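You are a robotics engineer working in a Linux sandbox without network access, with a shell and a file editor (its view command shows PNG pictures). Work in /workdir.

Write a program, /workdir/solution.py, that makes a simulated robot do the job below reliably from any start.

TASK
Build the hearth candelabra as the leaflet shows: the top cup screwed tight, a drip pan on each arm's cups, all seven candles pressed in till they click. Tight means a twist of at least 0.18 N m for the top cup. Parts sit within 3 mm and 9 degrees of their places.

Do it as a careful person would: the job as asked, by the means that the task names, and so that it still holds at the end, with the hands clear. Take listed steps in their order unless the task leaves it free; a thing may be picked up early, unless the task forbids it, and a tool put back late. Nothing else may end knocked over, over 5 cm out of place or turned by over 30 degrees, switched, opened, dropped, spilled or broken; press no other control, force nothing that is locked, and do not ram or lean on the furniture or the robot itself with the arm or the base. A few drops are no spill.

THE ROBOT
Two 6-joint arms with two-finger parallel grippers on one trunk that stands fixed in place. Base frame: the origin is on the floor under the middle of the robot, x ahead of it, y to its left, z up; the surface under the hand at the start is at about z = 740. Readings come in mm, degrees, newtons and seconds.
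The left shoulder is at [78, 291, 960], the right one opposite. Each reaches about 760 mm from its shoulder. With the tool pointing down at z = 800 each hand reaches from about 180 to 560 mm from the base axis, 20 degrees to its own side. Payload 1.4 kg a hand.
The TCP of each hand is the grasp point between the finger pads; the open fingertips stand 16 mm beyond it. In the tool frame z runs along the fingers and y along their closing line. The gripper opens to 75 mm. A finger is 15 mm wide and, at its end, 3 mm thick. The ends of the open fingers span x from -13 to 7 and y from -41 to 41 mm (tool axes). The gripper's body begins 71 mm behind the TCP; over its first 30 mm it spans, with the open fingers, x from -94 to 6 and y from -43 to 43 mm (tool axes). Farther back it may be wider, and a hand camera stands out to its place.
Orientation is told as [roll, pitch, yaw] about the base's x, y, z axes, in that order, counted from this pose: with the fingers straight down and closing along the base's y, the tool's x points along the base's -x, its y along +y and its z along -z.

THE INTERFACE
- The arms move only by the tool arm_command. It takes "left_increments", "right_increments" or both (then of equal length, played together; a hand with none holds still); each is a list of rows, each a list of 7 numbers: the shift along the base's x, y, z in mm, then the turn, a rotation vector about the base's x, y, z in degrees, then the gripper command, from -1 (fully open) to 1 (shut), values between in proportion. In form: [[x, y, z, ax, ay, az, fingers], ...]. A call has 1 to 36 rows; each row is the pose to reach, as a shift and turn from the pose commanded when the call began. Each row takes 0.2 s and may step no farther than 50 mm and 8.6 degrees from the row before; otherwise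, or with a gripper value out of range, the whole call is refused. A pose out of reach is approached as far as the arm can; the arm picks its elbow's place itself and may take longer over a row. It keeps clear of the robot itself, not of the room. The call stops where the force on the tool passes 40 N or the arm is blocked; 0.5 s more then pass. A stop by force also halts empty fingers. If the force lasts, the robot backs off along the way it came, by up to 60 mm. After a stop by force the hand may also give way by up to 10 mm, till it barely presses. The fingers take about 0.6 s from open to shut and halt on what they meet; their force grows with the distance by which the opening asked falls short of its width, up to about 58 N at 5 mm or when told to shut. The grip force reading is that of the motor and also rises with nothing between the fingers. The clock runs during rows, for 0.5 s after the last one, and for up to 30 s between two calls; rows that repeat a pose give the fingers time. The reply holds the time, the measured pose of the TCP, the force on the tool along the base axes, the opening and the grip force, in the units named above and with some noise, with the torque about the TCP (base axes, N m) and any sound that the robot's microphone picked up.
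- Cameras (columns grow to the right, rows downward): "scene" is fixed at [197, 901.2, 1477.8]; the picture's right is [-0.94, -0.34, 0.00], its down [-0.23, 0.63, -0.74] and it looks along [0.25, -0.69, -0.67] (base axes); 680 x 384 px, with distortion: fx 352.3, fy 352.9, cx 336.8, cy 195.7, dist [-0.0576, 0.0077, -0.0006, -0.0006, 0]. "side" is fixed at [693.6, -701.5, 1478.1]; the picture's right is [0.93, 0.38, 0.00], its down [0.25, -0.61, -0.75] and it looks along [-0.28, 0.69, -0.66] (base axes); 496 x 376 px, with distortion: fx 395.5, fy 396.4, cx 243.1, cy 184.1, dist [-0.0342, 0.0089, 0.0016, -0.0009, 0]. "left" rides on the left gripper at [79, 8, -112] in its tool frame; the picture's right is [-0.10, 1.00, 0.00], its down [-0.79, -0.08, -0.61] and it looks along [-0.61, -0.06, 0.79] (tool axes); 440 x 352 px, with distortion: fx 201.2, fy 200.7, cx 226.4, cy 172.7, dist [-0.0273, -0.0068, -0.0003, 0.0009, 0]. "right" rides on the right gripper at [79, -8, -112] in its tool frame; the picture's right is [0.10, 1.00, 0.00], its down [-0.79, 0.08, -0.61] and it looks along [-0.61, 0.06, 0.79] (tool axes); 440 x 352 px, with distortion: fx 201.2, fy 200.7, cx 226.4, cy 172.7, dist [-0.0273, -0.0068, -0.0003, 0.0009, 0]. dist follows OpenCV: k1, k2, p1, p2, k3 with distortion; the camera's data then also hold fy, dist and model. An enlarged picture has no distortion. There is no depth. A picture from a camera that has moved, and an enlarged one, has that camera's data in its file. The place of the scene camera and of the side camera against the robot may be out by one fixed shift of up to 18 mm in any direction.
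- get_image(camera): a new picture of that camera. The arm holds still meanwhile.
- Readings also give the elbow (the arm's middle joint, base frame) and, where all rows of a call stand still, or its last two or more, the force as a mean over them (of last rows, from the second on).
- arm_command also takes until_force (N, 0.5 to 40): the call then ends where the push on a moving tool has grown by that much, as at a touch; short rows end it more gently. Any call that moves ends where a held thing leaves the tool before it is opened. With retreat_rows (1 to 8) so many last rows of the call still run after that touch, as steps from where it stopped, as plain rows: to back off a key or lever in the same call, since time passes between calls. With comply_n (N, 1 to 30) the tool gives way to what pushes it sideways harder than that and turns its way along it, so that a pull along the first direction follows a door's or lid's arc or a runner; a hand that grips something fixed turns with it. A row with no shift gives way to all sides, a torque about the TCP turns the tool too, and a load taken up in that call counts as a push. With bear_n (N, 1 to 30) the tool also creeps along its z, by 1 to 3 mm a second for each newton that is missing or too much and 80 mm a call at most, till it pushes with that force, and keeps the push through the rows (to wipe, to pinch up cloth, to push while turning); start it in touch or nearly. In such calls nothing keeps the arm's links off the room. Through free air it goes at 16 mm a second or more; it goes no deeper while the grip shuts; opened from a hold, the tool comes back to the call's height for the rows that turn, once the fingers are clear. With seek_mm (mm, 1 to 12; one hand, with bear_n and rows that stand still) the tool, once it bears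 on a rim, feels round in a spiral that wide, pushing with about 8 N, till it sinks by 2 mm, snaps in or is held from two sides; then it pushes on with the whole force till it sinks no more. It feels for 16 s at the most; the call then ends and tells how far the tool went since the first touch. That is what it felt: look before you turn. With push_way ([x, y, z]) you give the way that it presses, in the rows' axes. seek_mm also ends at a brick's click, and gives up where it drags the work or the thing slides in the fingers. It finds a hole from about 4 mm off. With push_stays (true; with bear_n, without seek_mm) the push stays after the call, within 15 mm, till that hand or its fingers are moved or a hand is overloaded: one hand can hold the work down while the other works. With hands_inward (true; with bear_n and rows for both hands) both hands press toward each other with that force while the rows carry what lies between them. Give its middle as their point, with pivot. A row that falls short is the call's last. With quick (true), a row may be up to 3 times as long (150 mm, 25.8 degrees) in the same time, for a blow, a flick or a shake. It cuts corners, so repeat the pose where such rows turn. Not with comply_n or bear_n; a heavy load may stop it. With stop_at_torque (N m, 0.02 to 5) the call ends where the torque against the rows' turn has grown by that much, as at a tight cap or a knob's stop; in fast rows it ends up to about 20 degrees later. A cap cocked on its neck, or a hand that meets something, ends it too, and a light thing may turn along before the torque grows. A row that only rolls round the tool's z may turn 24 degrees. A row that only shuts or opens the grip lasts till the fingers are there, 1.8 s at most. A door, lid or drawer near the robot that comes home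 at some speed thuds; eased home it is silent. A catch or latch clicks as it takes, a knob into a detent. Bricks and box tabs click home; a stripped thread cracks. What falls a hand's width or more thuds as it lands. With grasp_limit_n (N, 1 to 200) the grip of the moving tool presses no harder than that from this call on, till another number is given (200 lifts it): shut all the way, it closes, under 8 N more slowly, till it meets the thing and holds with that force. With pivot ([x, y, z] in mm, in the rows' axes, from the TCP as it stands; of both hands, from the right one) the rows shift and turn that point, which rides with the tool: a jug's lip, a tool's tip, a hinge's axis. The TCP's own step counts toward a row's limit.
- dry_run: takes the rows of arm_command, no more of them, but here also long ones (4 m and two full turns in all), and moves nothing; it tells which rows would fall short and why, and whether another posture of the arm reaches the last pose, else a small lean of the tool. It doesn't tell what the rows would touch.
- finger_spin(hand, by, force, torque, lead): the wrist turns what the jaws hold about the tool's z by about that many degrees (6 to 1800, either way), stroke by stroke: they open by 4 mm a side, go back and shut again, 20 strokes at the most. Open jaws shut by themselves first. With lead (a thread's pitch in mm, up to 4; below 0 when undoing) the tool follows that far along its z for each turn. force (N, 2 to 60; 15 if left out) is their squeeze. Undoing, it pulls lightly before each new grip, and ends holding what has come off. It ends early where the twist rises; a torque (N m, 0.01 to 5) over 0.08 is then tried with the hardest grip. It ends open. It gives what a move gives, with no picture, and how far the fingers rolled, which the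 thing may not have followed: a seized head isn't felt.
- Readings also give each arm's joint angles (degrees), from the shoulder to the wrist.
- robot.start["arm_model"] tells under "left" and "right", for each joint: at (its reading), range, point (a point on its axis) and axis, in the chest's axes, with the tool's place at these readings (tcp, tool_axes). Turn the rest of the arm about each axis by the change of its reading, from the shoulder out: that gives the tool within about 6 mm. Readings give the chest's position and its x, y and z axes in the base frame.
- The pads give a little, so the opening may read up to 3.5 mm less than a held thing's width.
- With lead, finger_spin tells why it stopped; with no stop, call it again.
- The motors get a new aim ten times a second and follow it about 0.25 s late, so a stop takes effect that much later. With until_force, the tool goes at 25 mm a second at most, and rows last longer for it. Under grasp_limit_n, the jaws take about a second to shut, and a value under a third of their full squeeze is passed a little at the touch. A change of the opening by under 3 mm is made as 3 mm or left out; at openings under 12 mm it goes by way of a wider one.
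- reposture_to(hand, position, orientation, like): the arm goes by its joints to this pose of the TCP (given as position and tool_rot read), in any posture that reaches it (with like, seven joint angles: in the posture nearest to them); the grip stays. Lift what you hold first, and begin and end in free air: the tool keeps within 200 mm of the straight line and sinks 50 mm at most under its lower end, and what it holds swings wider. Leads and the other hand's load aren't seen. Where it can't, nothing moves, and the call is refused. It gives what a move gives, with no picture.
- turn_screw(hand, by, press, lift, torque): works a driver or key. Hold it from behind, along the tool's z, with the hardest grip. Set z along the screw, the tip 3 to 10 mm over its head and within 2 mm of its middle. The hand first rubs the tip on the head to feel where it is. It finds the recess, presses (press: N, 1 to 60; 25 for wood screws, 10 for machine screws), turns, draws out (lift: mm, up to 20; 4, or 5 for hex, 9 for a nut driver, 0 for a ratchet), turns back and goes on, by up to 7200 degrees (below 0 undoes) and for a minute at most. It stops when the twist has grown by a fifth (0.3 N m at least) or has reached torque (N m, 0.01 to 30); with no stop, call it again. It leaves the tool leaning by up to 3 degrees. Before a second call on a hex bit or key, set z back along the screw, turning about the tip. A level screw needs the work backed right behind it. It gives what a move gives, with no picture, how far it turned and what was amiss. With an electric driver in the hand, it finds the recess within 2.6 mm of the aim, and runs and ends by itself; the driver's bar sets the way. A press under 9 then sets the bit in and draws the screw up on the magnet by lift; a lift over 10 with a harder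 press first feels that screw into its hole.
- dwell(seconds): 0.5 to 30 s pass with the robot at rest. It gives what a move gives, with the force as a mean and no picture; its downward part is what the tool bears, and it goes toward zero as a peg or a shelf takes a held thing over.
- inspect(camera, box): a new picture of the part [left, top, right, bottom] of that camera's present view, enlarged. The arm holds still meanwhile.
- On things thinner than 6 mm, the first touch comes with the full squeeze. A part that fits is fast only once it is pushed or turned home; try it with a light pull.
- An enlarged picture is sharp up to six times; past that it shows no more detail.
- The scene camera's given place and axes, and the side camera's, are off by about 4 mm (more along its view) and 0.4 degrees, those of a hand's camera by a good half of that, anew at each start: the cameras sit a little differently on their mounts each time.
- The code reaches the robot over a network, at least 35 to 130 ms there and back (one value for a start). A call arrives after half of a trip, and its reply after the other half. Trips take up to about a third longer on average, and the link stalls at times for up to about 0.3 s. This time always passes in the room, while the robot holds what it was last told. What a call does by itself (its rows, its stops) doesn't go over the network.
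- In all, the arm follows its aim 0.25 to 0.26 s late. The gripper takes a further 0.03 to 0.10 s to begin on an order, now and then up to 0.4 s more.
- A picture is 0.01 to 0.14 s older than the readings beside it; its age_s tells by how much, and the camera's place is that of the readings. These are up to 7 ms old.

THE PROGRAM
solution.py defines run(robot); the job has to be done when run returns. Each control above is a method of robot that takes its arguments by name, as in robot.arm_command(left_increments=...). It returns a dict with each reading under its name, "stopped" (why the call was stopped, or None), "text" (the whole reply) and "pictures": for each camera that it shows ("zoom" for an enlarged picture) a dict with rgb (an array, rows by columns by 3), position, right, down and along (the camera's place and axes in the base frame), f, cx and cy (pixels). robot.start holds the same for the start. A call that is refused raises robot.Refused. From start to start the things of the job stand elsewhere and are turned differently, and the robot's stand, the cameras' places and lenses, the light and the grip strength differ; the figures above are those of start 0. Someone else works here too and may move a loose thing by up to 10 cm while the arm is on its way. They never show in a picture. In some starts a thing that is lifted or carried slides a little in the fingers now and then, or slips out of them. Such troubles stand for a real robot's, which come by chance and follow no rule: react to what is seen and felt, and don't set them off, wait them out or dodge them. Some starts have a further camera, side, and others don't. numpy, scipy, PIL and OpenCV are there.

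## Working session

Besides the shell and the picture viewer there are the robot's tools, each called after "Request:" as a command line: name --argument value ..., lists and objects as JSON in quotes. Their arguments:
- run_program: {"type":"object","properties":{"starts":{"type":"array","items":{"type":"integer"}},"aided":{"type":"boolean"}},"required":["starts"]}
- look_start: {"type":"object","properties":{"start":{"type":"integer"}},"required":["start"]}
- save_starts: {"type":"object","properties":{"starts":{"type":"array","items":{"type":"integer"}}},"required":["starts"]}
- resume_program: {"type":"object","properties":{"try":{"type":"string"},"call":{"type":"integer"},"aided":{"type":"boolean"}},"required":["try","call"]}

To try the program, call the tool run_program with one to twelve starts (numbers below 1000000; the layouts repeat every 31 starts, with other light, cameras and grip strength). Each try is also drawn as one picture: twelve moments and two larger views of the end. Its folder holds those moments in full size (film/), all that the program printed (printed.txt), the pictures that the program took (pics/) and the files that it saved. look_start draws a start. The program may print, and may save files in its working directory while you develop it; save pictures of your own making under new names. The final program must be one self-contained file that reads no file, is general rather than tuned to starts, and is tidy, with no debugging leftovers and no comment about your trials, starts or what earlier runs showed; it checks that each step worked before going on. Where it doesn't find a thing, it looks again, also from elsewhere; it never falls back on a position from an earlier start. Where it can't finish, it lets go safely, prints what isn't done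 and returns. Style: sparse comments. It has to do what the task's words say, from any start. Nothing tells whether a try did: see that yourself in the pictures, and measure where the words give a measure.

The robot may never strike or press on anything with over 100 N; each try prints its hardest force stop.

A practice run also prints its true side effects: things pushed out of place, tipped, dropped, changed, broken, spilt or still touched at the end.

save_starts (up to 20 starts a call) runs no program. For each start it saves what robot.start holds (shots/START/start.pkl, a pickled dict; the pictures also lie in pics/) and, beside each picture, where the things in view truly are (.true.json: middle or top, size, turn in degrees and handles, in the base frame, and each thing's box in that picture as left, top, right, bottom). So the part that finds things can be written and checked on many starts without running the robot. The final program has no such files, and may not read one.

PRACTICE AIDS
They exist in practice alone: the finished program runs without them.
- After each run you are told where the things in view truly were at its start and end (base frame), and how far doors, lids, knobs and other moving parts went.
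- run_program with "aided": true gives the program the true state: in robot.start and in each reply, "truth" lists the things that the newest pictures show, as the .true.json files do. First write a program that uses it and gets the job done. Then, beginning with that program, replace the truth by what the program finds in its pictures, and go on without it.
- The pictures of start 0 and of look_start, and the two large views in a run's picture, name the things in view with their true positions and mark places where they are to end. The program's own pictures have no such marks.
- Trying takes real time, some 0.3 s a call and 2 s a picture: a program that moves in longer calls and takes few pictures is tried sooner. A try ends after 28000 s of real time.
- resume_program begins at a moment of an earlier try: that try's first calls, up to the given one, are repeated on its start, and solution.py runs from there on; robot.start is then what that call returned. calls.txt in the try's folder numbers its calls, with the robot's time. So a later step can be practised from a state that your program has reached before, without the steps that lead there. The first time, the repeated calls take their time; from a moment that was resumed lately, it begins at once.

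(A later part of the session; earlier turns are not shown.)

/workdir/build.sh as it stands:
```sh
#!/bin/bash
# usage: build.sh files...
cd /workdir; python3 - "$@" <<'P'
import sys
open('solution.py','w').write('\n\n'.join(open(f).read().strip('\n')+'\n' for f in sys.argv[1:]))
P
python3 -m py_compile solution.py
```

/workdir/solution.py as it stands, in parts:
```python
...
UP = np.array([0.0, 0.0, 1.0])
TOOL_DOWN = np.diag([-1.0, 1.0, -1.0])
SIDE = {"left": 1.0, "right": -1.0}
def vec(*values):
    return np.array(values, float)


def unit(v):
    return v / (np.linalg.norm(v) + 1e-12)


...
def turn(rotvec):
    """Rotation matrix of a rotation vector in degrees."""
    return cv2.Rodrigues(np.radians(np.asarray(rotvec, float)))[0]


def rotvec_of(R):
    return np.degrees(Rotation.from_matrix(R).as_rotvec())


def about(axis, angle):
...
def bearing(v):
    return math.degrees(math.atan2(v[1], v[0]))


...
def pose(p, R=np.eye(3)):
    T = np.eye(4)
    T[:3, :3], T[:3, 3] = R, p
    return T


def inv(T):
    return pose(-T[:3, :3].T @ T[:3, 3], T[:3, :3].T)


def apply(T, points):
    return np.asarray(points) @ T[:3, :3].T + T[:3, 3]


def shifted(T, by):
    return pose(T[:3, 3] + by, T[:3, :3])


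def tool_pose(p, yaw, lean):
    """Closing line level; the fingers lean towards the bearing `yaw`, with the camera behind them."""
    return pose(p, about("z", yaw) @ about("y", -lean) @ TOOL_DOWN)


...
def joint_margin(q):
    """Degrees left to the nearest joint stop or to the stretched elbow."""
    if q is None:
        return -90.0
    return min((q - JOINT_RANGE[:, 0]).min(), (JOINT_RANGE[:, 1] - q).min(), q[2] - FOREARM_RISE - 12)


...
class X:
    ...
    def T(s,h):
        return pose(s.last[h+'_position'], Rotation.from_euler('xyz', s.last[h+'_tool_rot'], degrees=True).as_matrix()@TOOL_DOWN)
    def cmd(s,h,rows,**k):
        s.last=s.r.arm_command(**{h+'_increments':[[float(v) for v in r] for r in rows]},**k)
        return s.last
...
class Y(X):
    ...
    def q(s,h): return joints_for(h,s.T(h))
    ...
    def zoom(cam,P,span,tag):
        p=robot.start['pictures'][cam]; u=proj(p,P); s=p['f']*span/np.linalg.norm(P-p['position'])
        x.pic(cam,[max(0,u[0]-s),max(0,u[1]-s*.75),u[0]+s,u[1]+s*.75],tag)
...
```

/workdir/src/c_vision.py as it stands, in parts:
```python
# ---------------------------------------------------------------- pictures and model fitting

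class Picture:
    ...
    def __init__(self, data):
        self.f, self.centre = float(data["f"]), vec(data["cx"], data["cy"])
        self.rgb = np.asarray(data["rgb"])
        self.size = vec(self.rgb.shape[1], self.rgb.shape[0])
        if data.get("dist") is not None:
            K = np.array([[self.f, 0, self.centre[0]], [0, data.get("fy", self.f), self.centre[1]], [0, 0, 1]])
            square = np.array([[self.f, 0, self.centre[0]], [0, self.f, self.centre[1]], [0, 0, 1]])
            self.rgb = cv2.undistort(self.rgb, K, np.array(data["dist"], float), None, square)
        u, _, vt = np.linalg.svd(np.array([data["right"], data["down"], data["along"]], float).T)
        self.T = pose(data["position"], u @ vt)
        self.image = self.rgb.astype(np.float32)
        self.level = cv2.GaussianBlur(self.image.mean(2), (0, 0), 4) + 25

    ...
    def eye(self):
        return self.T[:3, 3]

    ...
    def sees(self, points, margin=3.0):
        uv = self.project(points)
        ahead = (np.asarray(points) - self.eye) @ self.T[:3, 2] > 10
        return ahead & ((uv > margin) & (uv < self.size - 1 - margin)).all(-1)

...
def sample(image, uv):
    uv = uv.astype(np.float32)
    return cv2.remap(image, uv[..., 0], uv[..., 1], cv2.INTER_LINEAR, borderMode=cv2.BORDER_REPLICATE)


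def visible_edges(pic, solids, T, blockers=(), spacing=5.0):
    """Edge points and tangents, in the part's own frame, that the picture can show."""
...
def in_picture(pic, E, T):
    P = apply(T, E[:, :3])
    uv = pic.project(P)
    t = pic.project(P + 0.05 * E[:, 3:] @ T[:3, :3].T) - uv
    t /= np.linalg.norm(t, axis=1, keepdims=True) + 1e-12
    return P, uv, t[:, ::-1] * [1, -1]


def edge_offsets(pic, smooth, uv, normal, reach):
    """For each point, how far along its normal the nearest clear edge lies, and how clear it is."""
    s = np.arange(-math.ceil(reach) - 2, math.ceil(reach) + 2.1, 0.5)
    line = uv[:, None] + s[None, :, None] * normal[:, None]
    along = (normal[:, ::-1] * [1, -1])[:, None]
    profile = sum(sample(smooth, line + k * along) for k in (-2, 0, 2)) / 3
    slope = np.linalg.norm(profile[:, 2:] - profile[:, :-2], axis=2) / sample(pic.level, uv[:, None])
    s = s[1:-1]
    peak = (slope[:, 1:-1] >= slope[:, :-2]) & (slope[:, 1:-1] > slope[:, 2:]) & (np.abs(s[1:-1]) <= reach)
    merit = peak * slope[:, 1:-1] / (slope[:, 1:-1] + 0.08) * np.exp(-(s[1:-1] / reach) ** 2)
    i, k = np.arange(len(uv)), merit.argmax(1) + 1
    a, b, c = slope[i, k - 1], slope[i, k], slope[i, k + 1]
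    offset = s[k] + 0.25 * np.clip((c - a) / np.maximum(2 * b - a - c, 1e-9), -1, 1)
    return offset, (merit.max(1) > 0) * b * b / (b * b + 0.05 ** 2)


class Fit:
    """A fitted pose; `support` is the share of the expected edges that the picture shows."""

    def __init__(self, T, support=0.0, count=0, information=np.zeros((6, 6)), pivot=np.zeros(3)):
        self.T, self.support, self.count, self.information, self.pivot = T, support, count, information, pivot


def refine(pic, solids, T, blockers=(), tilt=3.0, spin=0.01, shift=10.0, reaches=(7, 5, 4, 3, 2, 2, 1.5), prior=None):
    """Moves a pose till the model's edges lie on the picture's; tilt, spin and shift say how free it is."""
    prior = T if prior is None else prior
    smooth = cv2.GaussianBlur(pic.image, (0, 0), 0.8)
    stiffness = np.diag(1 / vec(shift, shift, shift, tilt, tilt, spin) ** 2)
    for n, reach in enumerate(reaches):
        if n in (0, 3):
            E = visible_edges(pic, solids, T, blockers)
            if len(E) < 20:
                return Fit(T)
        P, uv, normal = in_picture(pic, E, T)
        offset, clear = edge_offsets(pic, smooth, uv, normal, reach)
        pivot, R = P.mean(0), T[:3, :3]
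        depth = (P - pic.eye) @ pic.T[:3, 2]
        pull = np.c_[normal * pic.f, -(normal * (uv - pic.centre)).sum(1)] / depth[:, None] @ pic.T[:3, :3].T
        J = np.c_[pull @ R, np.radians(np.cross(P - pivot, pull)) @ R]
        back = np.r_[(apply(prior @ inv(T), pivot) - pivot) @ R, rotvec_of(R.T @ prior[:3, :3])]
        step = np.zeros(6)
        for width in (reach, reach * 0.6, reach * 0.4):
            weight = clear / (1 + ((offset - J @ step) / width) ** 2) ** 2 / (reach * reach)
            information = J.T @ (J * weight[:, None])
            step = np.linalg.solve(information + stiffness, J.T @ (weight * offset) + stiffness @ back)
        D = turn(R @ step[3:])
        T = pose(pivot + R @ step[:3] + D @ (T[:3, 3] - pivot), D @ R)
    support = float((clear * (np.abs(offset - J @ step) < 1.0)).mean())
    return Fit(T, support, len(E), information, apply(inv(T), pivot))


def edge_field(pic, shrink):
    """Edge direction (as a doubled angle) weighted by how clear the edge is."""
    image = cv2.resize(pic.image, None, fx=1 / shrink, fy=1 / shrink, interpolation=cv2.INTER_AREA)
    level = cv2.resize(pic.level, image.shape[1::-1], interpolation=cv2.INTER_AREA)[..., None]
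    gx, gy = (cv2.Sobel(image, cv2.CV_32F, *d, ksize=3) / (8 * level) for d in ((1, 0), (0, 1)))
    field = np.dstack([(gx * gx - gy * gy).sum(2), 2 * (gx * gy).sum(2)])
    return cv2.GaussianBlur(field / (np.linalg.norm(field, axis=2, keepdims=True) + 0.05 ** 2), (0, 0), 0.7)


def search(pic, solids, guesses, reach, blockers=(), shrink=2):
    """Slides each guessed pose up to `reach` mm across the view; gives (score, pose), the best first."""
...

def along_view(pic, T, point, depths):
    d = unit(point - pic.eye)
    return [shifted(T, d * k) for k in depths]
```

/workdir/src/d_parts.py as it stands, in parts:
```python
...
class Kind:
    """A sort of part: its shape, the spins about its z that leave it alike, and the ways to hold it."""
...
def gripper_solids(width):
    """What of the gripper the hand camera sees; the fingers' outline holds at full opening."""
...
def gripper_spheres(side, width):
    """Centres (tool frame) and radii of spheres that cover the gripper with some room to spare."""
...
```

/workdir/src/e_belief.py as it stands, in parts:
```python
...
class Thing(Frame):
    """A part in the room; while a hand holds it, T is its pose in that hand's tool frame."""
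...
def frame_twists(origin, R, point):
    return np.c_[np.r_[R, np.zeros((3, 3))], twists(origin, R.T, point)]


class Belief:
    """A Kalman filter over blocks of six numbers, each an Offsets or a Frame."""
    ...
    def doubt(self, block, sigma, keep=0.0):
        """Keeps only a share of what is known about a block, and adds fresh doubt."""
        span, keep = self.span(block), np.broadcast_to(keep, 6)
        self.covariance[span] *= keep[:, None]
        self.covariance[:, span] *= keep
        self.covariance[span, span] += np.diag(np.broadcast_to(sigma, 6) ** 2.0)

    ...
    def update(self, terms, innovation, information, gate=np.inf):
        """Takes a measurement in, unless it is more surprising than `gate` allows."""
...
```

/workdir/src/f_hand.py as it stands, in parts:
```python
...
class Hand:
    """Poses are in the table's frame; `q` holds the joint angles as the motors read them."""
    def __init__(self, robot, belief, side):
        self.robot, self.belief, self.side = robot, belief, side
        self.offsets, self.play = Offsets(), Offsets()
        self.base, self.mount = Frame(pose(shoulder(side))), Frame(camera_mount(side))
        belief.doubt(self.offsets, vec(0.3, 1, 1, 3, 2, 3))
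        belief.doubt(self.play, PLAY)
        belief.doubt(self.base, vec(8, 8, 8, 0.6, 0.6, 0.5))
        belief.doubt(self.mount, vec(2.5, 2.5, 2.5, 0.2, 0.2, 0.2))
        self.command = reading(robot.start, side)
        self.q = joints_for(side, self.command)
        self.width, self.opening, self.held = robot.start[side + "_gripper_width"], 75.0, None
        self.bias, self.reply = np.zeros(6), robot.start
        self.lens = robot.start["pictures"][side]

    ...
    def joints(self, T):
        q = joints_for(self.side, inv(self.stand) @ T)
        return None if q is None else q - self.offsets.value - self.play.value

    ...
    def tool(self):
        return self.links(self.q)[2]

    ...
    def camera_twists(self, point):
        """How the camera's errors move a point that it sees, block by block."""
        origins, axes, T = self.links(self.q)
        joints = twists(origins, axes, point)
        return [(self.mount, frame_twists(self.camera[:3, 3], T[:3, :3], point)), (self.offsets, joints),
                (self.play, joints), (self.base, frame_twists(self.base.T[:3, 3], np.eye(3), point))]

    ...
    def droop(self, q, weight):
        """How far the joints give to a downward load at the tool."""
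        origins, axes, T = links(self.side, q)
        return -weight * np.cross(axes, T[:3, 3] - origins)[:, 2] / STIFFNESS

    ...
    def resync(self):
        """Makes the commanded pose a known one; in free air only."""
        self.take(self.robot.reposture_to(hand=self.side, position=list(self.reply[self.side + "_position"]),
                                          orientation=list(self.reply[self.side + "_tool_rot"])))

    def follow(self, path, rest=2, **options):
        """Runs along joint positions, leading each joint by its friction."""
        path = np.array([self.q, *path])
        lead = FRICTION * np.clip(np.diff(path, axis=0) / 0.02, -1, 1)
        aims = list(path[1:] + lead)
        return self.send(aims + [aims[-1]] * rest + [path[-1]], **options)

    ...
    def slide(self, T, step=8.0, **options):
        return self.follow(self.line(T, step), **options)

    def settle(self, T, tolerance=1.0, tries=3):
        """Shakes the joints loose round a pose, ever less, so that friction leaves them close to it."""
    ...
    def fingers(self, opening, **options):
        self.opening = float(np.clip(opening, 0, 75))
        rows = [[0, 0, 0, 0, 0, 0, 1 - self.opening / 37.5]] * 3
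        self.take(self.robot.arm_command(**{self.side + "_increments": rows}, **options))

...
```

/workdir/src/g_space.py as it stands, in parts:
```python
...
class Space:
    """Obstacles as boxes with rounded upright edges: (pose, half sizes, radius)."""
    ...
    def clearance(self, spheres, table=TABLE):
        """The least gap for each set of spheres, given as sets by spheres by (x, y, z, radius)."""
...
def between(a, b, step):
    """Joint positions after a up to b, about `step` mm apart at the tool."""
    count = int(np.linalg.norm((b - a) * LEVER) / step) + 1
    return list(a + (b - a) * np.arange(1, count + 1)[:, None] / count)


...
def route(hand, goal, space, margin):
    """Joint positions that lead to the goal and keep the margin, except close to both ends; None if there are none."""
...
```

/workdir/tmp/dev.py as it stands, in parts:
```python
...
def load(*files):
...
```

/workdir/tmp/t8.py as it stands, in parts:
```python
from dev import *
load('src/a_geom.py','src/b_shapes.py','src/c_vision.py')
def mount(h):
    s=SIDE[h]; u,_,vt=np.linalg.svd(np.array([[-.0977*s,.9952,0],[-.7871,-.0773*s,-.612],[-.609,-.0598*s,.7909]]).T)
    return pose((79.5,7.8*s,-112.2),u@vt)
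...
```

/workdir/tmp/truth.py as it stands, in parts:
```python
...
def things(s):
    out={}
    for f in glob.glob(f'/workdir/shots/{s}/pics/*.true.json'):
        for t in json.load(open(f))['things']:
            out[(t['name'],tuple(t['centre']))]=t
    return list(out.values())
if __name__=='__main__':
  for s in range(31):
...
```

```bash
cd /workdir && python3 - <<'P'
s=open('src/c_vision.py').read()
a=s.index('class Fit:'); b=s.index('def edge_field')
s=s[:a]+'''class Fit:
    """A fitted pose; `support` is the share of the expected edges that the picture shows."""

    def __init__(self, T, support=0.0, count=0, information=np.zeros((6, 6))):
        self.T, self.support, self.count, self.information = T, support, count, information


def displaced(T, pivot, twist):
    """The pose shifted, and turned about its own point `pivot`."""
    at = apply(T, pivot)
    return pose(at + twist[:3], turn(twist[3:])) @ pose(-at) @ T


def twist_to(T, pivot, other):
    return np.r_[apply(other, pivot) - apply(T, pivot), rotvec_of(other[:3, :3] @ T[:3, :3].T)]


def refine(pic, solids, T, pivot, prior, stiffness, blockers=(), reaches=(8, 6, 4, 3, 2, 2, 1.5)):
    """Moves a pose till the model's edges lie on the picture's, while a spring draws it to the prior."""
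    for n, reach in enumerate(reaches):
        if n in (0, 3):
            E = visible_edges(pic, solids, T, blockers)
            if len(E) < 20:
                return Fit(T)
        P, uv, normal = in_picture(pic, E, T)
        offset, clear = edge_offsets(pic, uv, normal, reach)
        depth = (P - pic.eye) @ pic.T[:3, 2]
        pull = np.c_[normal * pic.f, -(normal * (uv - pic.centre)).sum(1)] / depth[:, None] @ pic.T[:3, :3].T
        J = np.c_[pull, np.radians(np.cross(P - apply(T, pivot), pull))]
        back, step = twist_to(T, pivot, prior), np.zeros(6)
        for width in (reach, reach * 0.6, reach * 0.4):
            weight = clear / (1 + ((offset - J @ step) / width) ** 2) ** 2 / (reach * reach)
            information = J.T @ (J * weight[:, None])
            step = np.linalg.solve(information + stiffness, J.T @ (weight * offset) + stiffness @ back)
        T = displaced(T, pivot, step)
    return Fit(T, float((clear * (np.abs(offset - J @ step) < 1.0)).mean()), len(E), information)


'''+s[b:]
s=s.replace('def edge_offsets(pic, smooth, uv, normal, reach):','def edge_offsets(pic, uv, normal, reach):').replace('sample(smooth, line','sample(pic.smooth, line')
s=s.replace('''        self.level = cv2''','''        self.smooth = cv2.GaussianBlur(self.image, (0, 0), 0.8)
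        self.level = cv2''')
s=s[:s.index('def along_view')]+'''def locate(pic, solids, T, pivot, spread, blockers=(), is_round=False):
    """The best fit of a model that is expected at pose T; `spread` is the covariance of that at the pivot."""
    axis = np.r_[0, 0, 0, T[:3, 2]] * is_round
    flat = np.eye(6) - np.outer(axis, axis)
    spread = flat @ spread @ flat + np.diag(vec(0.5, 0.5, 0.5, 0.2, 0.2, 0.2) ** 2)
    view = unit(apply(T, pivot) - pic.eye)
    errors = 1.2 * np.random.default_rng(0).multivariate_normal(np.zeros(6), spread, 12)
    guesses = [displaced(T, pivot, np.r_[view * (view @ e[:3]), e[3:]]) for e in [np.zeros(6), *errors, *-errors]]
    found = search(pic, solids, guesses, 3.5 * math.sqrt(spread.diagonal()[:3].max()), blockers, 3)
    stiffness = np.linalg.inv(4 * spread)
    fits = [refine(pic, solids, start, pivot, T, stiffness, blockers) for _, start in found[:3]]
    return max(fits, key=lambda fit: fit.support, default=Fit(T))
'''
open('src/c_vision.py','w').write(s)
P
cat > src/h_bench.py <<'P'
# ---------------------------------------------------------------- looking, planning and carrying

ON_TABLE = vec(10, 10, 0.15, 0.1, 0.1, 5)
IN_HAND = vec(2, 0.5, 2, 1.5, 3, 1.5)


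class Trouble(Exception):
    """A step did not go as it should."""


def spun(angle):
    return pose((0, 0, 0), about("z", angle))


class Bench:
    """Both hands and what is known of the things on the table."""

    def __init__(self, robot):
        self.belief = Belief()
        self.hands = [Hand(robot, self.belief, side) for side in SIDE]
        self.things, self.walls = [], []

    def add(self, kind, T):
        self.things.append(Thing(kind, T))
        self.belief.doubt(self.things[-1], ON_TABLE)
        return self.things[-1]

    def other(self, hand):
        return self.hands[hand is self.hands[0]]

    def space(self, hand, without=()):
        other = self.other(hand)
        balls = other.spheres(other.q, other.width)
        balls = np.r_[balls[balls[:, 3] > 20], [[*apply(other.tool, (-35, 0, -35)), 68]]]
        extra = [(pose(b[:3]), vec(0, 0, b[3]), b[3]) for b in balls]
        extra.append((pose((20, 0, 880)), vec(115, 380, 50), 0.0))
        return Space([t for t in self.things if t.hand is None and t not in without], extra + self.walls)

    # -- seeing

    def blockers(self, hand, pic, thing=None):
        near = [t for t in self.things if t is not thing and pic.sees(apply(t.pose, t.kind.skin), -20).any()]
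        return [(gripper_solids(round(hand.width)), hand.tool)] + [(t.kind.solids, t.pose) for t in near]

    def errors_of(self, hand, thing, point):
        """How each block's errors move a thing against the hand's camera."""
        camera = [(block, -J) for block, J in hand.camera_twists(point)]
        if thing.hand is hand:
            return [(thing, frame_twists(thing.pose[:3, 3], hand.tool[:3, :3], point)), camera[0]]
        return [(thing, frame_twists(thing.T[:3, 3], np.eye(3), point))] + camera

    def believe(self, hand, terms, T, pivot, fit):
        ray = apply(T, pivot) - hand.camera[:3, 3]
        floor = np.diag(vec(0.1, 0.1, 0.1, 0.25, 0.25, 0.25) ** 2)
        floor[:3, :3] += np.outer(ray, ray) * 0.003 ** 2
        information = np.linalg.solve(np.eye(6) + fit.information @ floor, fit.information)
        return self.belief.update(terms, twist_to(T, pivot, fit.T), information, gate=45)

    def measure(self, hand, thing, around=None, size=30.0, least=0.42):
        """Looks closely at a thing, or at the piece of it round a point of its own; False if it isn't there."""
        T, skin = thing.pose, thing.kind.skin
        if around is not None:
            skin = skin[np.linalg.norm(skin - around, axis=1) < size]
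        pivot = (skin.min(0) + skin.max(0)) / 2
        terms = self.errors_of(hand, thing, apply(T, pivot))
        spread = self.belief.spread(terms)
        pic = hand.zoom(apply(T, skin), 3 + 2 * math.sqrt(spread.diagonal()[:3].max()))
        if pic is None:
            return False
        fit = locate(pic, thing.kind.solids, T, pivot, spread, self.blockers(hand, pic, thing), thing.kind.round)
        return fit.support > least and self.believe(hand, terms, T, pivot, fit)

    def calibrate(self, hand):
        """Finds the camera's place on the gripper from the outline of the open fingers."""
        T, pivot = hand.tool, vec(0, 0, 0)
        terms = [(hand.mount, -hand.camera_twists(T[:3, 3])[0][1])]
        pic = hand.zoom(apply(T, [(6, -42, 16), (6, 42, 16), (6, -50, -25), (6, 50, -25)]), 4)
        fit = locate(pic, gripper_solids(75), T, pivot, self.belief.spread(terms))
        return fit.support > 0.5 and self.believe(hand, terms, T, pivot, fit)

    # -- moving

    def travel(self, hand, T, margin=25.0):
        goal = hand.joints(T)
        if joint_margin(goal) < 0:
            raise Trouble("a pose is out of reach")
        for room in (margin, margin / 2):
            nodes = route(hand, goal, self.space(hand), room)
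            if nodes is not None:
                break
        else:
            raise Trouble("there is no free way")
        path = []
        for a, b in zip(nodes, nodes[1:]):
            steps = between(a, b, 30)
            path += [(a + steps[0]) / 2] + steps[:-1] + [b + (a - b) / len(steps) * k for k in (0.5, 0.15, 0)]
        if not hand.follow(path):
            raise Trouble("the arm met something on its way")

    def merits(self, hand, poses, width, rise, space):
        """How good each pose is to come down to from `rise` mm above; below zero it is not feasible."""
        merits, spheres, kept = np.full(len(poses), -1.0), [], []
        for i, T in enumerate(poses):
            qs = []
            for lift in (0, rise, rise / 2):
                qs.append(hand.joints(shifted(T, UP * lift)))
                if joint_margin(qs[-1]) < 3:
                    break
            else:
                merits[i] = min(min(map(joint_margin, qs)) / 12, 1) - 0.001 * abs(qs[0][5]) - 0.003 * abs(qs[0][4])
                spheres.append([hand.spheres(q, width) for q in qs])
                kept.append(i)
        if kept:
            gaps = space.clearance(np.array(spheres), TABLE - 4).min(1)
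            merits[kept] = np.where(gaps < 2.5, -1, 1 + merits[kept] + 2 * np.sqrt(np.clip(gaps / 10, 0, 1)))
        return merits

    def takes(self, hand, thing, G):
        """The tool's poses for a grasp at each spin of the part, kept clear of the table."""
        tips = gripper_spheres(hand.side, round(thing.kind.width + 16))[:12, :3]
        poses = [thing.T @ spun(angle) @ G for angle in thing.kind.spins]
        lacks = [max(0, TABLE + 2.5 - apply(T, tips)[:, 2].min()) for T in poses]
        return [shifted(T, UP * lack) for T, lack in zip(poses, lacks) if lack < 5]

    def plan(self, thing, goals, rise, hands=None, liking=lambda T: 0.0):
        """The best hand and tool pose to take a thing so that it can be let down at one of the goals."""
        best = (0, None, None)
        width = thing.kind.width + 16
        for hand in hands or self.hands:
            here, there = self.space(hand), self.space(hand, [thing])
            for G in thing.kind.grasps:
                takes = self.takes(hand, thing, G)
                first = self.merits(hand, takes, width, 40, here)
                if first.max(initial=-1) < 0:
                    continue
                puts = [goal @ spun(angle) @ G for goal in goals for angle in thing.kind.spins]
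                second = self.merits(hand, puts, width, rise, there)
                if second.max() > 0:
                    k = np.argmax([m + liking(T) if m > 0 else -9 for m, T in zip(second, puts)])
                    merit = 9 + first.max() + second[k] + liking(puts[k])
                    best = max(best, (merit, hand, takes[first.argmax()]), key=lambda item: item[0])
        return best[1:]

    def best_put(self, hand, goals, rise, liking=lambda T: 0.0):
        """The pose for the held thing, among the goals and their spins, that suits the hand best."""
        thing = hand.held
        places = [goal @ spun(angle) for goal in goals for angle in thing.kind.spins]
        puts = [place @ inv(thing.T) for place in places]
        merits = self.merits(hand, puts, thing.kind.width + 16, rise, self.space(hand))
        if merits.max() < 0:
            raise Trouble(f"the {thing.kind.name} can't be put down as it is held")
        return places[np.argmax([m + liking(T) if m > 0 else -9 for m, T in zip(merits, puts)])]

    def pick(self, hand, thing, T, lift=40.0):
        kind = thing.kind
        hand.opening = 75.0
        self.travel(hand, shifted(T, UP * 40))
        before = thing.T
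        self.belief.doubt(thing, ON_TABLE * [0.2, 0.2, 1, 1, 1, 0.3], 1.0)
        if not self.measure(hand, thing):
            raise Trouble(f"the {kind.name} isn't where it was")
        T = thing.T @ inv(before) @ T
        hand.opening = kind.width + 16
        hand.settle(shifted(T, UP * 25))
        hand.slide(T, 4)
        hand.settle(T, 1.5)
        hand.fingers(0)
        if not kind.width - 5 < hand.width < kind.width + 3:
            raise Trouble(f"the {kind.name} isn't in the fingers")
        thing.T = inv(hand.tool) @ thing.T
        thing.T[1, 3] -= apply(thing.T, kind.middle)[1]
        thing.hand, hand.held = hand, thing
        self.belief.doubt(thing, IN_HAND)
        hand.slide(shifted(hand.tool, UP * lift), 5)

    def let_go(self, hand, place, sigma):
        thing = hand.held
        thing.T, thing.hand, hand.held = place, None, None
        self.belief.doubt(thing, sigma)
        hand.fingers(thing.kind.width + 16)
P
cat > exp/dev_base.py <<'P'
import pickle, traceback, time, io, os
np.set_printoptions(precision=2, suppress=True, linewidth=170)
class Rec:
    """Logs calls."""
    def __init__(s, robot):
        s.r=robot; s.start=robot.start; s.Refused=robot.Refused; s.calls=[]; s.notes=[]; s.n=0; s.truth=robot.start.get('truth'); s.fits=[]; s.t=robot.start.get('t',0)
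    def __getattr__(s, name):
        if name.startswith('__'): raise AttributeError(name)
        def call(**k):
            s.n+=1
            r=getattr(s.r,name)(**k)
            if r.get('truth'): s.truth=r['truth']
            s.t=r.get('t',s.t)
            s.calls.append((s.n,name,k,{a:({c:{x:y for x,y in p.items() if x!='rgb'} for c,p in b.items()} if a=='pictures' and b else b) for a,b in r.items()}))
            if r.get('stopped'): say('STOP',name,r['stopped'])
            snd=[l for l in r.get('text','').split('\n') if 'sound' in l.lower() or 'heard' in l.lower()]
            if snd: say('SOUND',snd)
            return r
        return call
REC=None
def say(*a):
    REC.notes.append(f'[{REC.n} {REC.t:.0f}s] '+' '.join(('%.2f'%x if isinstance(x,float) else str(x)) for x in a))
_locate=locate
def locate(pic,solids,T,pivot,spread,blockers=(),is_round=False):
    f=_locate(pic,solids,T,pivot,spread,blockers,is_round)
    name=next((k.name for k in globals().values() if isinstance(k,Kind) and k.solids is solids),None) or next((k.name for k in ARMS if k.solids is solids),'gripper')
    d=twist_to(T,pivot,f.T)
    say('  fit',name,'sup %.2f n %d'%(f.support,f.count),'d',d.round(1),'sd',np.sqrt(spread.diagonal()).round(1))
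    REC.fits.append(dict(n=REC.n,name=name,cam=pic.T.copy(),T0=T.copy(),T=f.T.copy(),support=f.support,pivot=pivot,spread=spread,blockers=[(next((k.name for k in KINDS_ALL if k.solids is s),None) or ('g',round(2*abs(s[1].corners[0,1]))),w.copy()) for s,w in blockers]))
    return f
KINDS_ALL=[k for k in list(globals().values()) if isinstance(k,Kind)]+ARMS
_upd=Belief.update
def upd(s,*a,**k):
    ok=_upd(s,*a,**k)
    if not ok: say('  GATED')
    return ok
Belief.update=upd
class Pk(pickle.Pickler):
    def persistent_id(s,o):
        if isinstance(o,Rec): return 'robot'
        if isinstance(o,Kind): return 'kind:'+o.name
        if isinstance(o,type) and o.__name__ in globals() and globals()[o.__name__] is o and o.__module__==Kind.__module__: return 'class:'+o.__name__
    def reducer_override(s,o):
        if type(o).__module__==Kind.__module__ and not isinstance(o,type) and hasattr(o,'__dict__') and not callable(o):
            return object.__new__,(type(o),),o.__dict__
        return NotImplemented
class Upk(pickle.Unpickler):
    def persistent_load(s,k):
        if k=='robot': return REC
        if k.startswith('kind:'): return next(x for x in KINDS_ALL if x.name==k[5:])
        return globals()[k[6:]]
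def snap(b,tag=''):
    with open(f'snap_{REC.n}.pkl','wb') as f: Pk(f).dump(b)
    say('SNAP',REC.n,tag)
def unsnap(path):
    b=Upk(open(path,'rb')).load(); REC.n=int(path.split('_')[-1][:-4]); return b
def from_truth(b,start):
    import json,glob
    seen={}
    for f in glob.glob(f'/workdir/shots/{start%31}/pics/*.true.json'):
        for t in json.load(open(f))['things']: seen[(t['name'],tuple(t['centre']))]=t
    K={'candelabra foot':FOOT,'brass sleeve':SLEEVE,'drip pan':PAN,'top cup':CUP,'long iron arm':ARMS[0],'medium iron arm':ARMS[1],'short iron arm':ARMS[2]}
    cs=[]
    for t in seen.values():
        x,y,z=t['centre']; R=about('z',t['yaw'])
        if t['name']=='top cup': R=R@about('y',90); b.add(CUP,pose(vec(x,y,TABLE+15.7)-R[:,2]*20.5,R))
        elif t['name'] in K: b.add(K[t['name']],pose((x,y,TABLE),R))
        elif t['name']=='dinner candle': cs.append((vec(x,y,TABLE),R))
    p,R=max(cs,key=lambda c:c[0][1]); rack=b.add(RACK,pose(p,R)@pose((78,26,0)))
    for h in RACK_HOLES[:7]: b.add(CANDLE,rack.T@pose(h))
def of(b,kind): return [t for t in b.things if t.kind is kind]
def err(h,T): return twist_to(T,np.zeros(3),h.tool).round(1)
def force(h): return np.array(h.reply[h.side+'_contact_force'])
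def truth(name): return [(t['centre'],t['yaw'],t['tilt']) for t in REC.truth if t['name']==name] if isinstance(REC.truth,list) else [(t['centre'],t['yaw'],t['tilt']) for t in REC.truth['things'] if t['name']==name]
def run(robot):
    global REC
    REC=Rec(robot); t0=time.time()
    try: main(REC)
    except Exception: say(traceback.format_exc()[-900:]); print(REC.notes[-1][-500:])
    finally:
        open('notes.txt','w').write('\n'.join(REC.notes)+'\n'); pickle.dump((REC.calls,REC.fits),open('log.pkl','wb')); print('calls',REC.n,'real',int(time.time()-t0),'cpu',int(time.process_time()))
P
cat > exp/e5.py <<'P'
def look_from(b,h,things):
    for t in things:
        if t.kind is not CANDLE and np.linalg.norm(t.middle-h.camera[:3,3])<420: b.measure(h,t)
def main(robot):
    b=Bench(robot); from_truth(b,0); L,R=b.hands
    for h in b.hands:
        h.resync(); say(h.reply['text'][:600]); b.calibrate(h); say('mount',h.mount.T[:3,3])
    for h,poses in ((R,[((400,-150,960),30,20),((330,-330,930),-20,0),((300,-480,980),0,0)]),(L,[((380,400,950),0,10),((400,200,990),-40,25),((330,60,930),-70,0)])):
        for p,yaw,lean in poses:
            T=tool_pose(p,yaw,lean); b.travel(h,T); say('after travel',err(h,T)); h.settle(T); say('settled',err(h,T),h.bias)
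            look_from(b,h,b.things)
        say(h.side,h.offsets.value,h.base.T[:3,3],rotvec_of(h.base.T[:3,:3]))
    for t in b.things: say(t.kind.name,t.middle,bearing(t.T[:3,0]))
    snap(b)
    foot=of(b,FOOT)[0]
    h,T=b.plan(foot,[foot.T],30,[L]); say('plan',T[:3,3],h.joints(T))
    b.pick(h,foot,T,lift=0); say('width',h.width,force(h),h.q-h.joints(T))
    q0=h.q.copy(); T0=h.tool
    for dz in (10,20,30):
        G=shifted(T0,UP*dz); h.slide(G,3); say('lift',dz,err(h,G),force(h),h.q-h.joints(G),h.droop(h.q,13))
    h.settle(G,tries=1); say('settle',err(h,G),force(h),h.bias)
    robot.get_image(camera='side'); say(truth('candelabra foot'))
    snap(b)
P
./build.sh src/[a-h]*.py exp/dev_base.py exp/e5.py
cat > tmp/fake.py <<'P'
"""A crude offline robot: kinematics only, to catch plain errors before a real run."""
import pickle,sys,numpy as np,os,traceback
from scipy.spatial.transform import Rotation
os.makedirs('/tmp/fake',exist_ok=True); os.chdir('/tmp/fake')
g={'__name__':'sol'}; exec(compile(open('/workdir/solution.py').read(),'solution.py','exec'),g)
class R:
    class Refused(Exception): pass
    def __init__(s,n):
        s.start=pickle.load(open(f'/workdir/shots/{n}/start.pkl','rb')); s.state={k:v for k,v in s.start.items() if k!='pictures'}; s.T={h:g['reading'](s.start,h) for h in g['SIDE']}
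    def reply(s):
        for h,T in s.T.items():
            s.state[h+'_position']=list(T[:3,3]); s.state[h+'_tool_rot']=list(Rotation.from_matrix(T[:3,:3]@g['TOOL_DOWN']).as_euler('xyz',degrees=True))
        return dict(s.state,stopped=None,text='')
    def arm_command(s,**k):
        for h in s.T:
            if h+'_increments' in k:
                r=k[h+'_increments'][-1]; s.T[h]=g['pose'](s.T[h][:3,3]+r[:3],g['turn'](r[3:6])@s.T[h][:3,:3]); s.state[h+'_gripper_width']=(1-r[6])*37.5
        return s.reply()
    def reposture_to(s,**k): return s.reply()
    dwell=finger_spin=reposture_to
    def get_image(s,camera): return {'pictures':{camera:s.start['pictures'][camera]}}
    def inspect(s,camera,box): return {'pictures':{'zoom':s.start['pictures'][camera]}}
g['run'](R(int(sys.argv[1]) if len(sys.argv)>1 else 0))
P
time python3 tmp/fake.py; grep -v fit /tmp/fake/notes.txt | tail -50 | cut -c1-200
```

```text
[45 0s] Traceback (most recent call last):
  File "solution.py", line 1151, in run
    try: main(REC)
         ~~~~^^^^^
  File "solution.py", line 1173, in main
    b.pick(h,foot,T,lift=0); say('width',h.width,force(h),h.q-h.joints(T))
    ~~~~~~^^^^^^^^^^^^^^^^^
  File "solution.py", line 1052, in pick
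    raise Trouble(f"the {kind.name} isn't where it was")
sol.Trouble: the foot isn't where it was

calls 45 real 2 cpu 3
[4 0s] mount [  79.85   -8.07 -111.65]
[5 0s] after travel [ 1.   0.4  2.4  0.2 -0.5  0. ]
[8 0s] settled [ 0.3  0.1  0.6  0.  -0.1  0. ] [ 0.   -0.22 -0.13 -0.09 -0.    0.  ]
[13 0s] after travel [ 0.2 -0.2  0.2 -0.  -0.1 -0. ]
[14 0s] settled [ 0.2 -0.   0.2 -0.  -0.1 -0. ] [ 0.   -0.23 -0.14 -0.09 -0.   -0.  ]
[18 0s] after travel [ 0.4  0.1  0.1 -0.  -0.1  0. ]
[19 0s] settled [ 0.1 -0.   0.1 -0.  -0.  -0. ] [ 0.   -0.24 -0.15 -0.1  -0.   -0.  ]
[20 0s] right [ 0.01 -0.64 -0.18  1.76  0.14 -1.89] [  45.14 -305.46  966.74] [0.24 0.07 0.03]
[21 0s] after travel [ 1.1  0.3  2.   0.1 -0.5  0. ]
[24 0s] settled [ 0.3  0.1  0.5  0.  -0.1  0. ] [-0.   -0.22 -0.13 -0.09  0.    0.  ]
[32 0s] after travel [ 0.4  0.   0.7 -0.  -0.2  0. ]
[33 0s] settled [ 0.1 -0.   0.3 -0.  -0.1  0. ] [-0.   -0.23 -0.14 -0.09  0.    0.  ]
[37 0s] after travel [ 0.2  0.1  0.2 -0.  -0.   0. ]
[38 0s] settled [ 0.1 -0.   0.1 -0.  -0.   0. ] [-0.   -0.24 -0.15 -0.1   0.    0.  ]
[43 0s] left [-0.12  2.32  2.02  4.64 -1.28 -5.03] [ 35.83 291.49 940.61] [-0.23  1.21 -0.34]
[43 0s] foot [483.   116.07 827.  ] 91.00
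[43 0s] sleeve [242. 247. 754.] 20.00
[43 0s] long arm [531.93 459.19 760.  ] -2.13
[43 0s] sleeve [450. 263. 754.] 71.00
[43 0s] medium arm [473. 339. 760.] 1.00
[43 0s] sleeve [372.68  41.01 754.  ] 158.06
[43 0s] short arm [344. 578. 760.] 23.00
[43 0s] drip pan [281.  10. 745.] 154.00
[43 0s] drip pan [430. -53. 745.] 163.00
[43 0s] drip pan [ 366.28 -216.01  745.  ] 151.13
[43 0s] drip pan [400.44 206.96 745.  ] 91.80
[43 0s] drip pan [ 356. -400.  745.] 13.00
[43 0s] drip pan [542.  -8. 745.] -50.00
[43 0s] top cup [325.  203.  755.7] -78.00
[43 0s] rack [ 510.5  -214.62  754.  ] -94.00
[43 0s] candle [ 490.  -135.   790.5] -94.00
[43 0s] candle [ 541.87 -138.63  790.5 ] -94.00
[43 0s] candle [ 486.37 -186.87  790.5 ] -94.00
[43 0s] candle [ 538.25 -190.5   790.5 ] -94.00
[43 0s] candle [ 482.75 -238.75  790.5 ] -94.00
[43 0s] candle [ 534.62 -242.37  790.5 ] -94.00
[43 0s] candle [ 479.12 -290.62  790.5 ] -94.00
[43 0s] SNAP 43 
[43 0s] plan [483. 116. 862.] [-21.03  42.8   59.5   53.79   7.81  26.77]
[45 0s] Traceback (most recent call last):
  File "solution.py", line 1151, in run
    try: main(REC)
         ~~~~^^^^^
  File "solution.py", line 1173, in main
    b.pick(h,foot,T,lift=0); say('width',h.width,force(h),h.q-h.joints(T))
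    ~~~~~~^^^^^^^^^^^^^^^^^
  File "solution.py", line 1052, in pick
    raise Trouble(f"the {kind.name} isn't where it was")
sol.Trouble: the foot isn't where it was

real	0m3.313s
user	0m3.355s
sys	0m0.096s
```

Request:
run_program --starts '[0]' --aided true

```text
start 0: the program ran to its end; ended at 115 s after 57 calls; force stops 0; side effects: cd foot is still touched; picture: runs/009_start0/film.png
truly, at the start (base frame, mm): candelabra foot middle [483.0, 116.0, 827.0], turned 91.0 degrees; brass sleeve middle [242.0, 247.0, 754.0], turned 20.0 degrees; long iron arm middle [515.0, 433.0, 760.0], turned 0.0 degrees; brass sleeve middle [450.0, 263.0, 754.0], turned 71.0 degrees; medium iron arm middle [473.0, 339.0, 760.0], turned 1.0 degrees; brass sleeve middle [359.0, 53.0, 754.0], turned 158.0 degrees; short iron arm middle [344.0, 578.0, 760.0], turned 23.0 degrees; drip pan middle [281.0, 10.0, 745.0], turned 154.0 degrees; drip pan middle [430.0, -53.0, 745.0], turned 163.0 degrees; drip pan middle [343.0, -252.0, 745.0], turned 151.0 degrees; drip pan middle [391.0, 239.0, 745.0], turned 92.0 degrees; drip pan middle [356.0, -400.0, 745.0], turned 13.0 degrees; drip pan middle [542.0, -8.0, 745.0], turned -50.0 degrees; top cup middle [325.0, 203.0, 756.0], turned -78.0 degrees; dinner candle middle [490.0, -135.0, 794.0], turned -94.0 degrees; dinner candle middle [486.0, -187.0, 794.0], turned -94.0 degrees
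truly, at the end (base frame, mm): candelabra foot middle [480.0, 118.0, 849.0], turned 91.0 degrees; brass sleeve middle [242.0, 247.0, 754.0], turned 20.0 degrees; long iron arm middle [515.0, 433.0, 760.0], turned 0.0 degrees; brass sleeve middle [450.0, 263.0, 754.0], turned 71.0 degrees; medium iron arm middle [473.0, 339.0, 760.0], turned 1.0 degrees; brass sleeve middle [359.0, 53.0, 754.0], turned 158.0 degrees; short iron arm middle [344.0, 578.0, 760.0], turned 23.0 degrees; drip pan middle [281.0, 10.0, 745.0], turned 154.0 degrees; drip pan middle [430.0, -53.0, 745.0], turned 163.0 degrees; drip pan middle [343.0, -252.0, 745.0], turned 151.0 degrees; drip pan middle [391.0, 239.0, 745.0], turned 92.0 degrees; drip pan middle [356.0, -400.0, 745.0], turned 13.0 degrees; drip pan middle [542.0, -8.0, 745.0], turned -50.0 degrees; top cup middle [325.0, 203.0, 756.0], turned -78.0 degrees; dinner candle middle [490.0, -135.0, 794.0], turned -94.0 degrees; dinner candle middle [486.0, -187.0, 794.0], turned -94.0 degrees
calls 57 real 63 cpu 4
```

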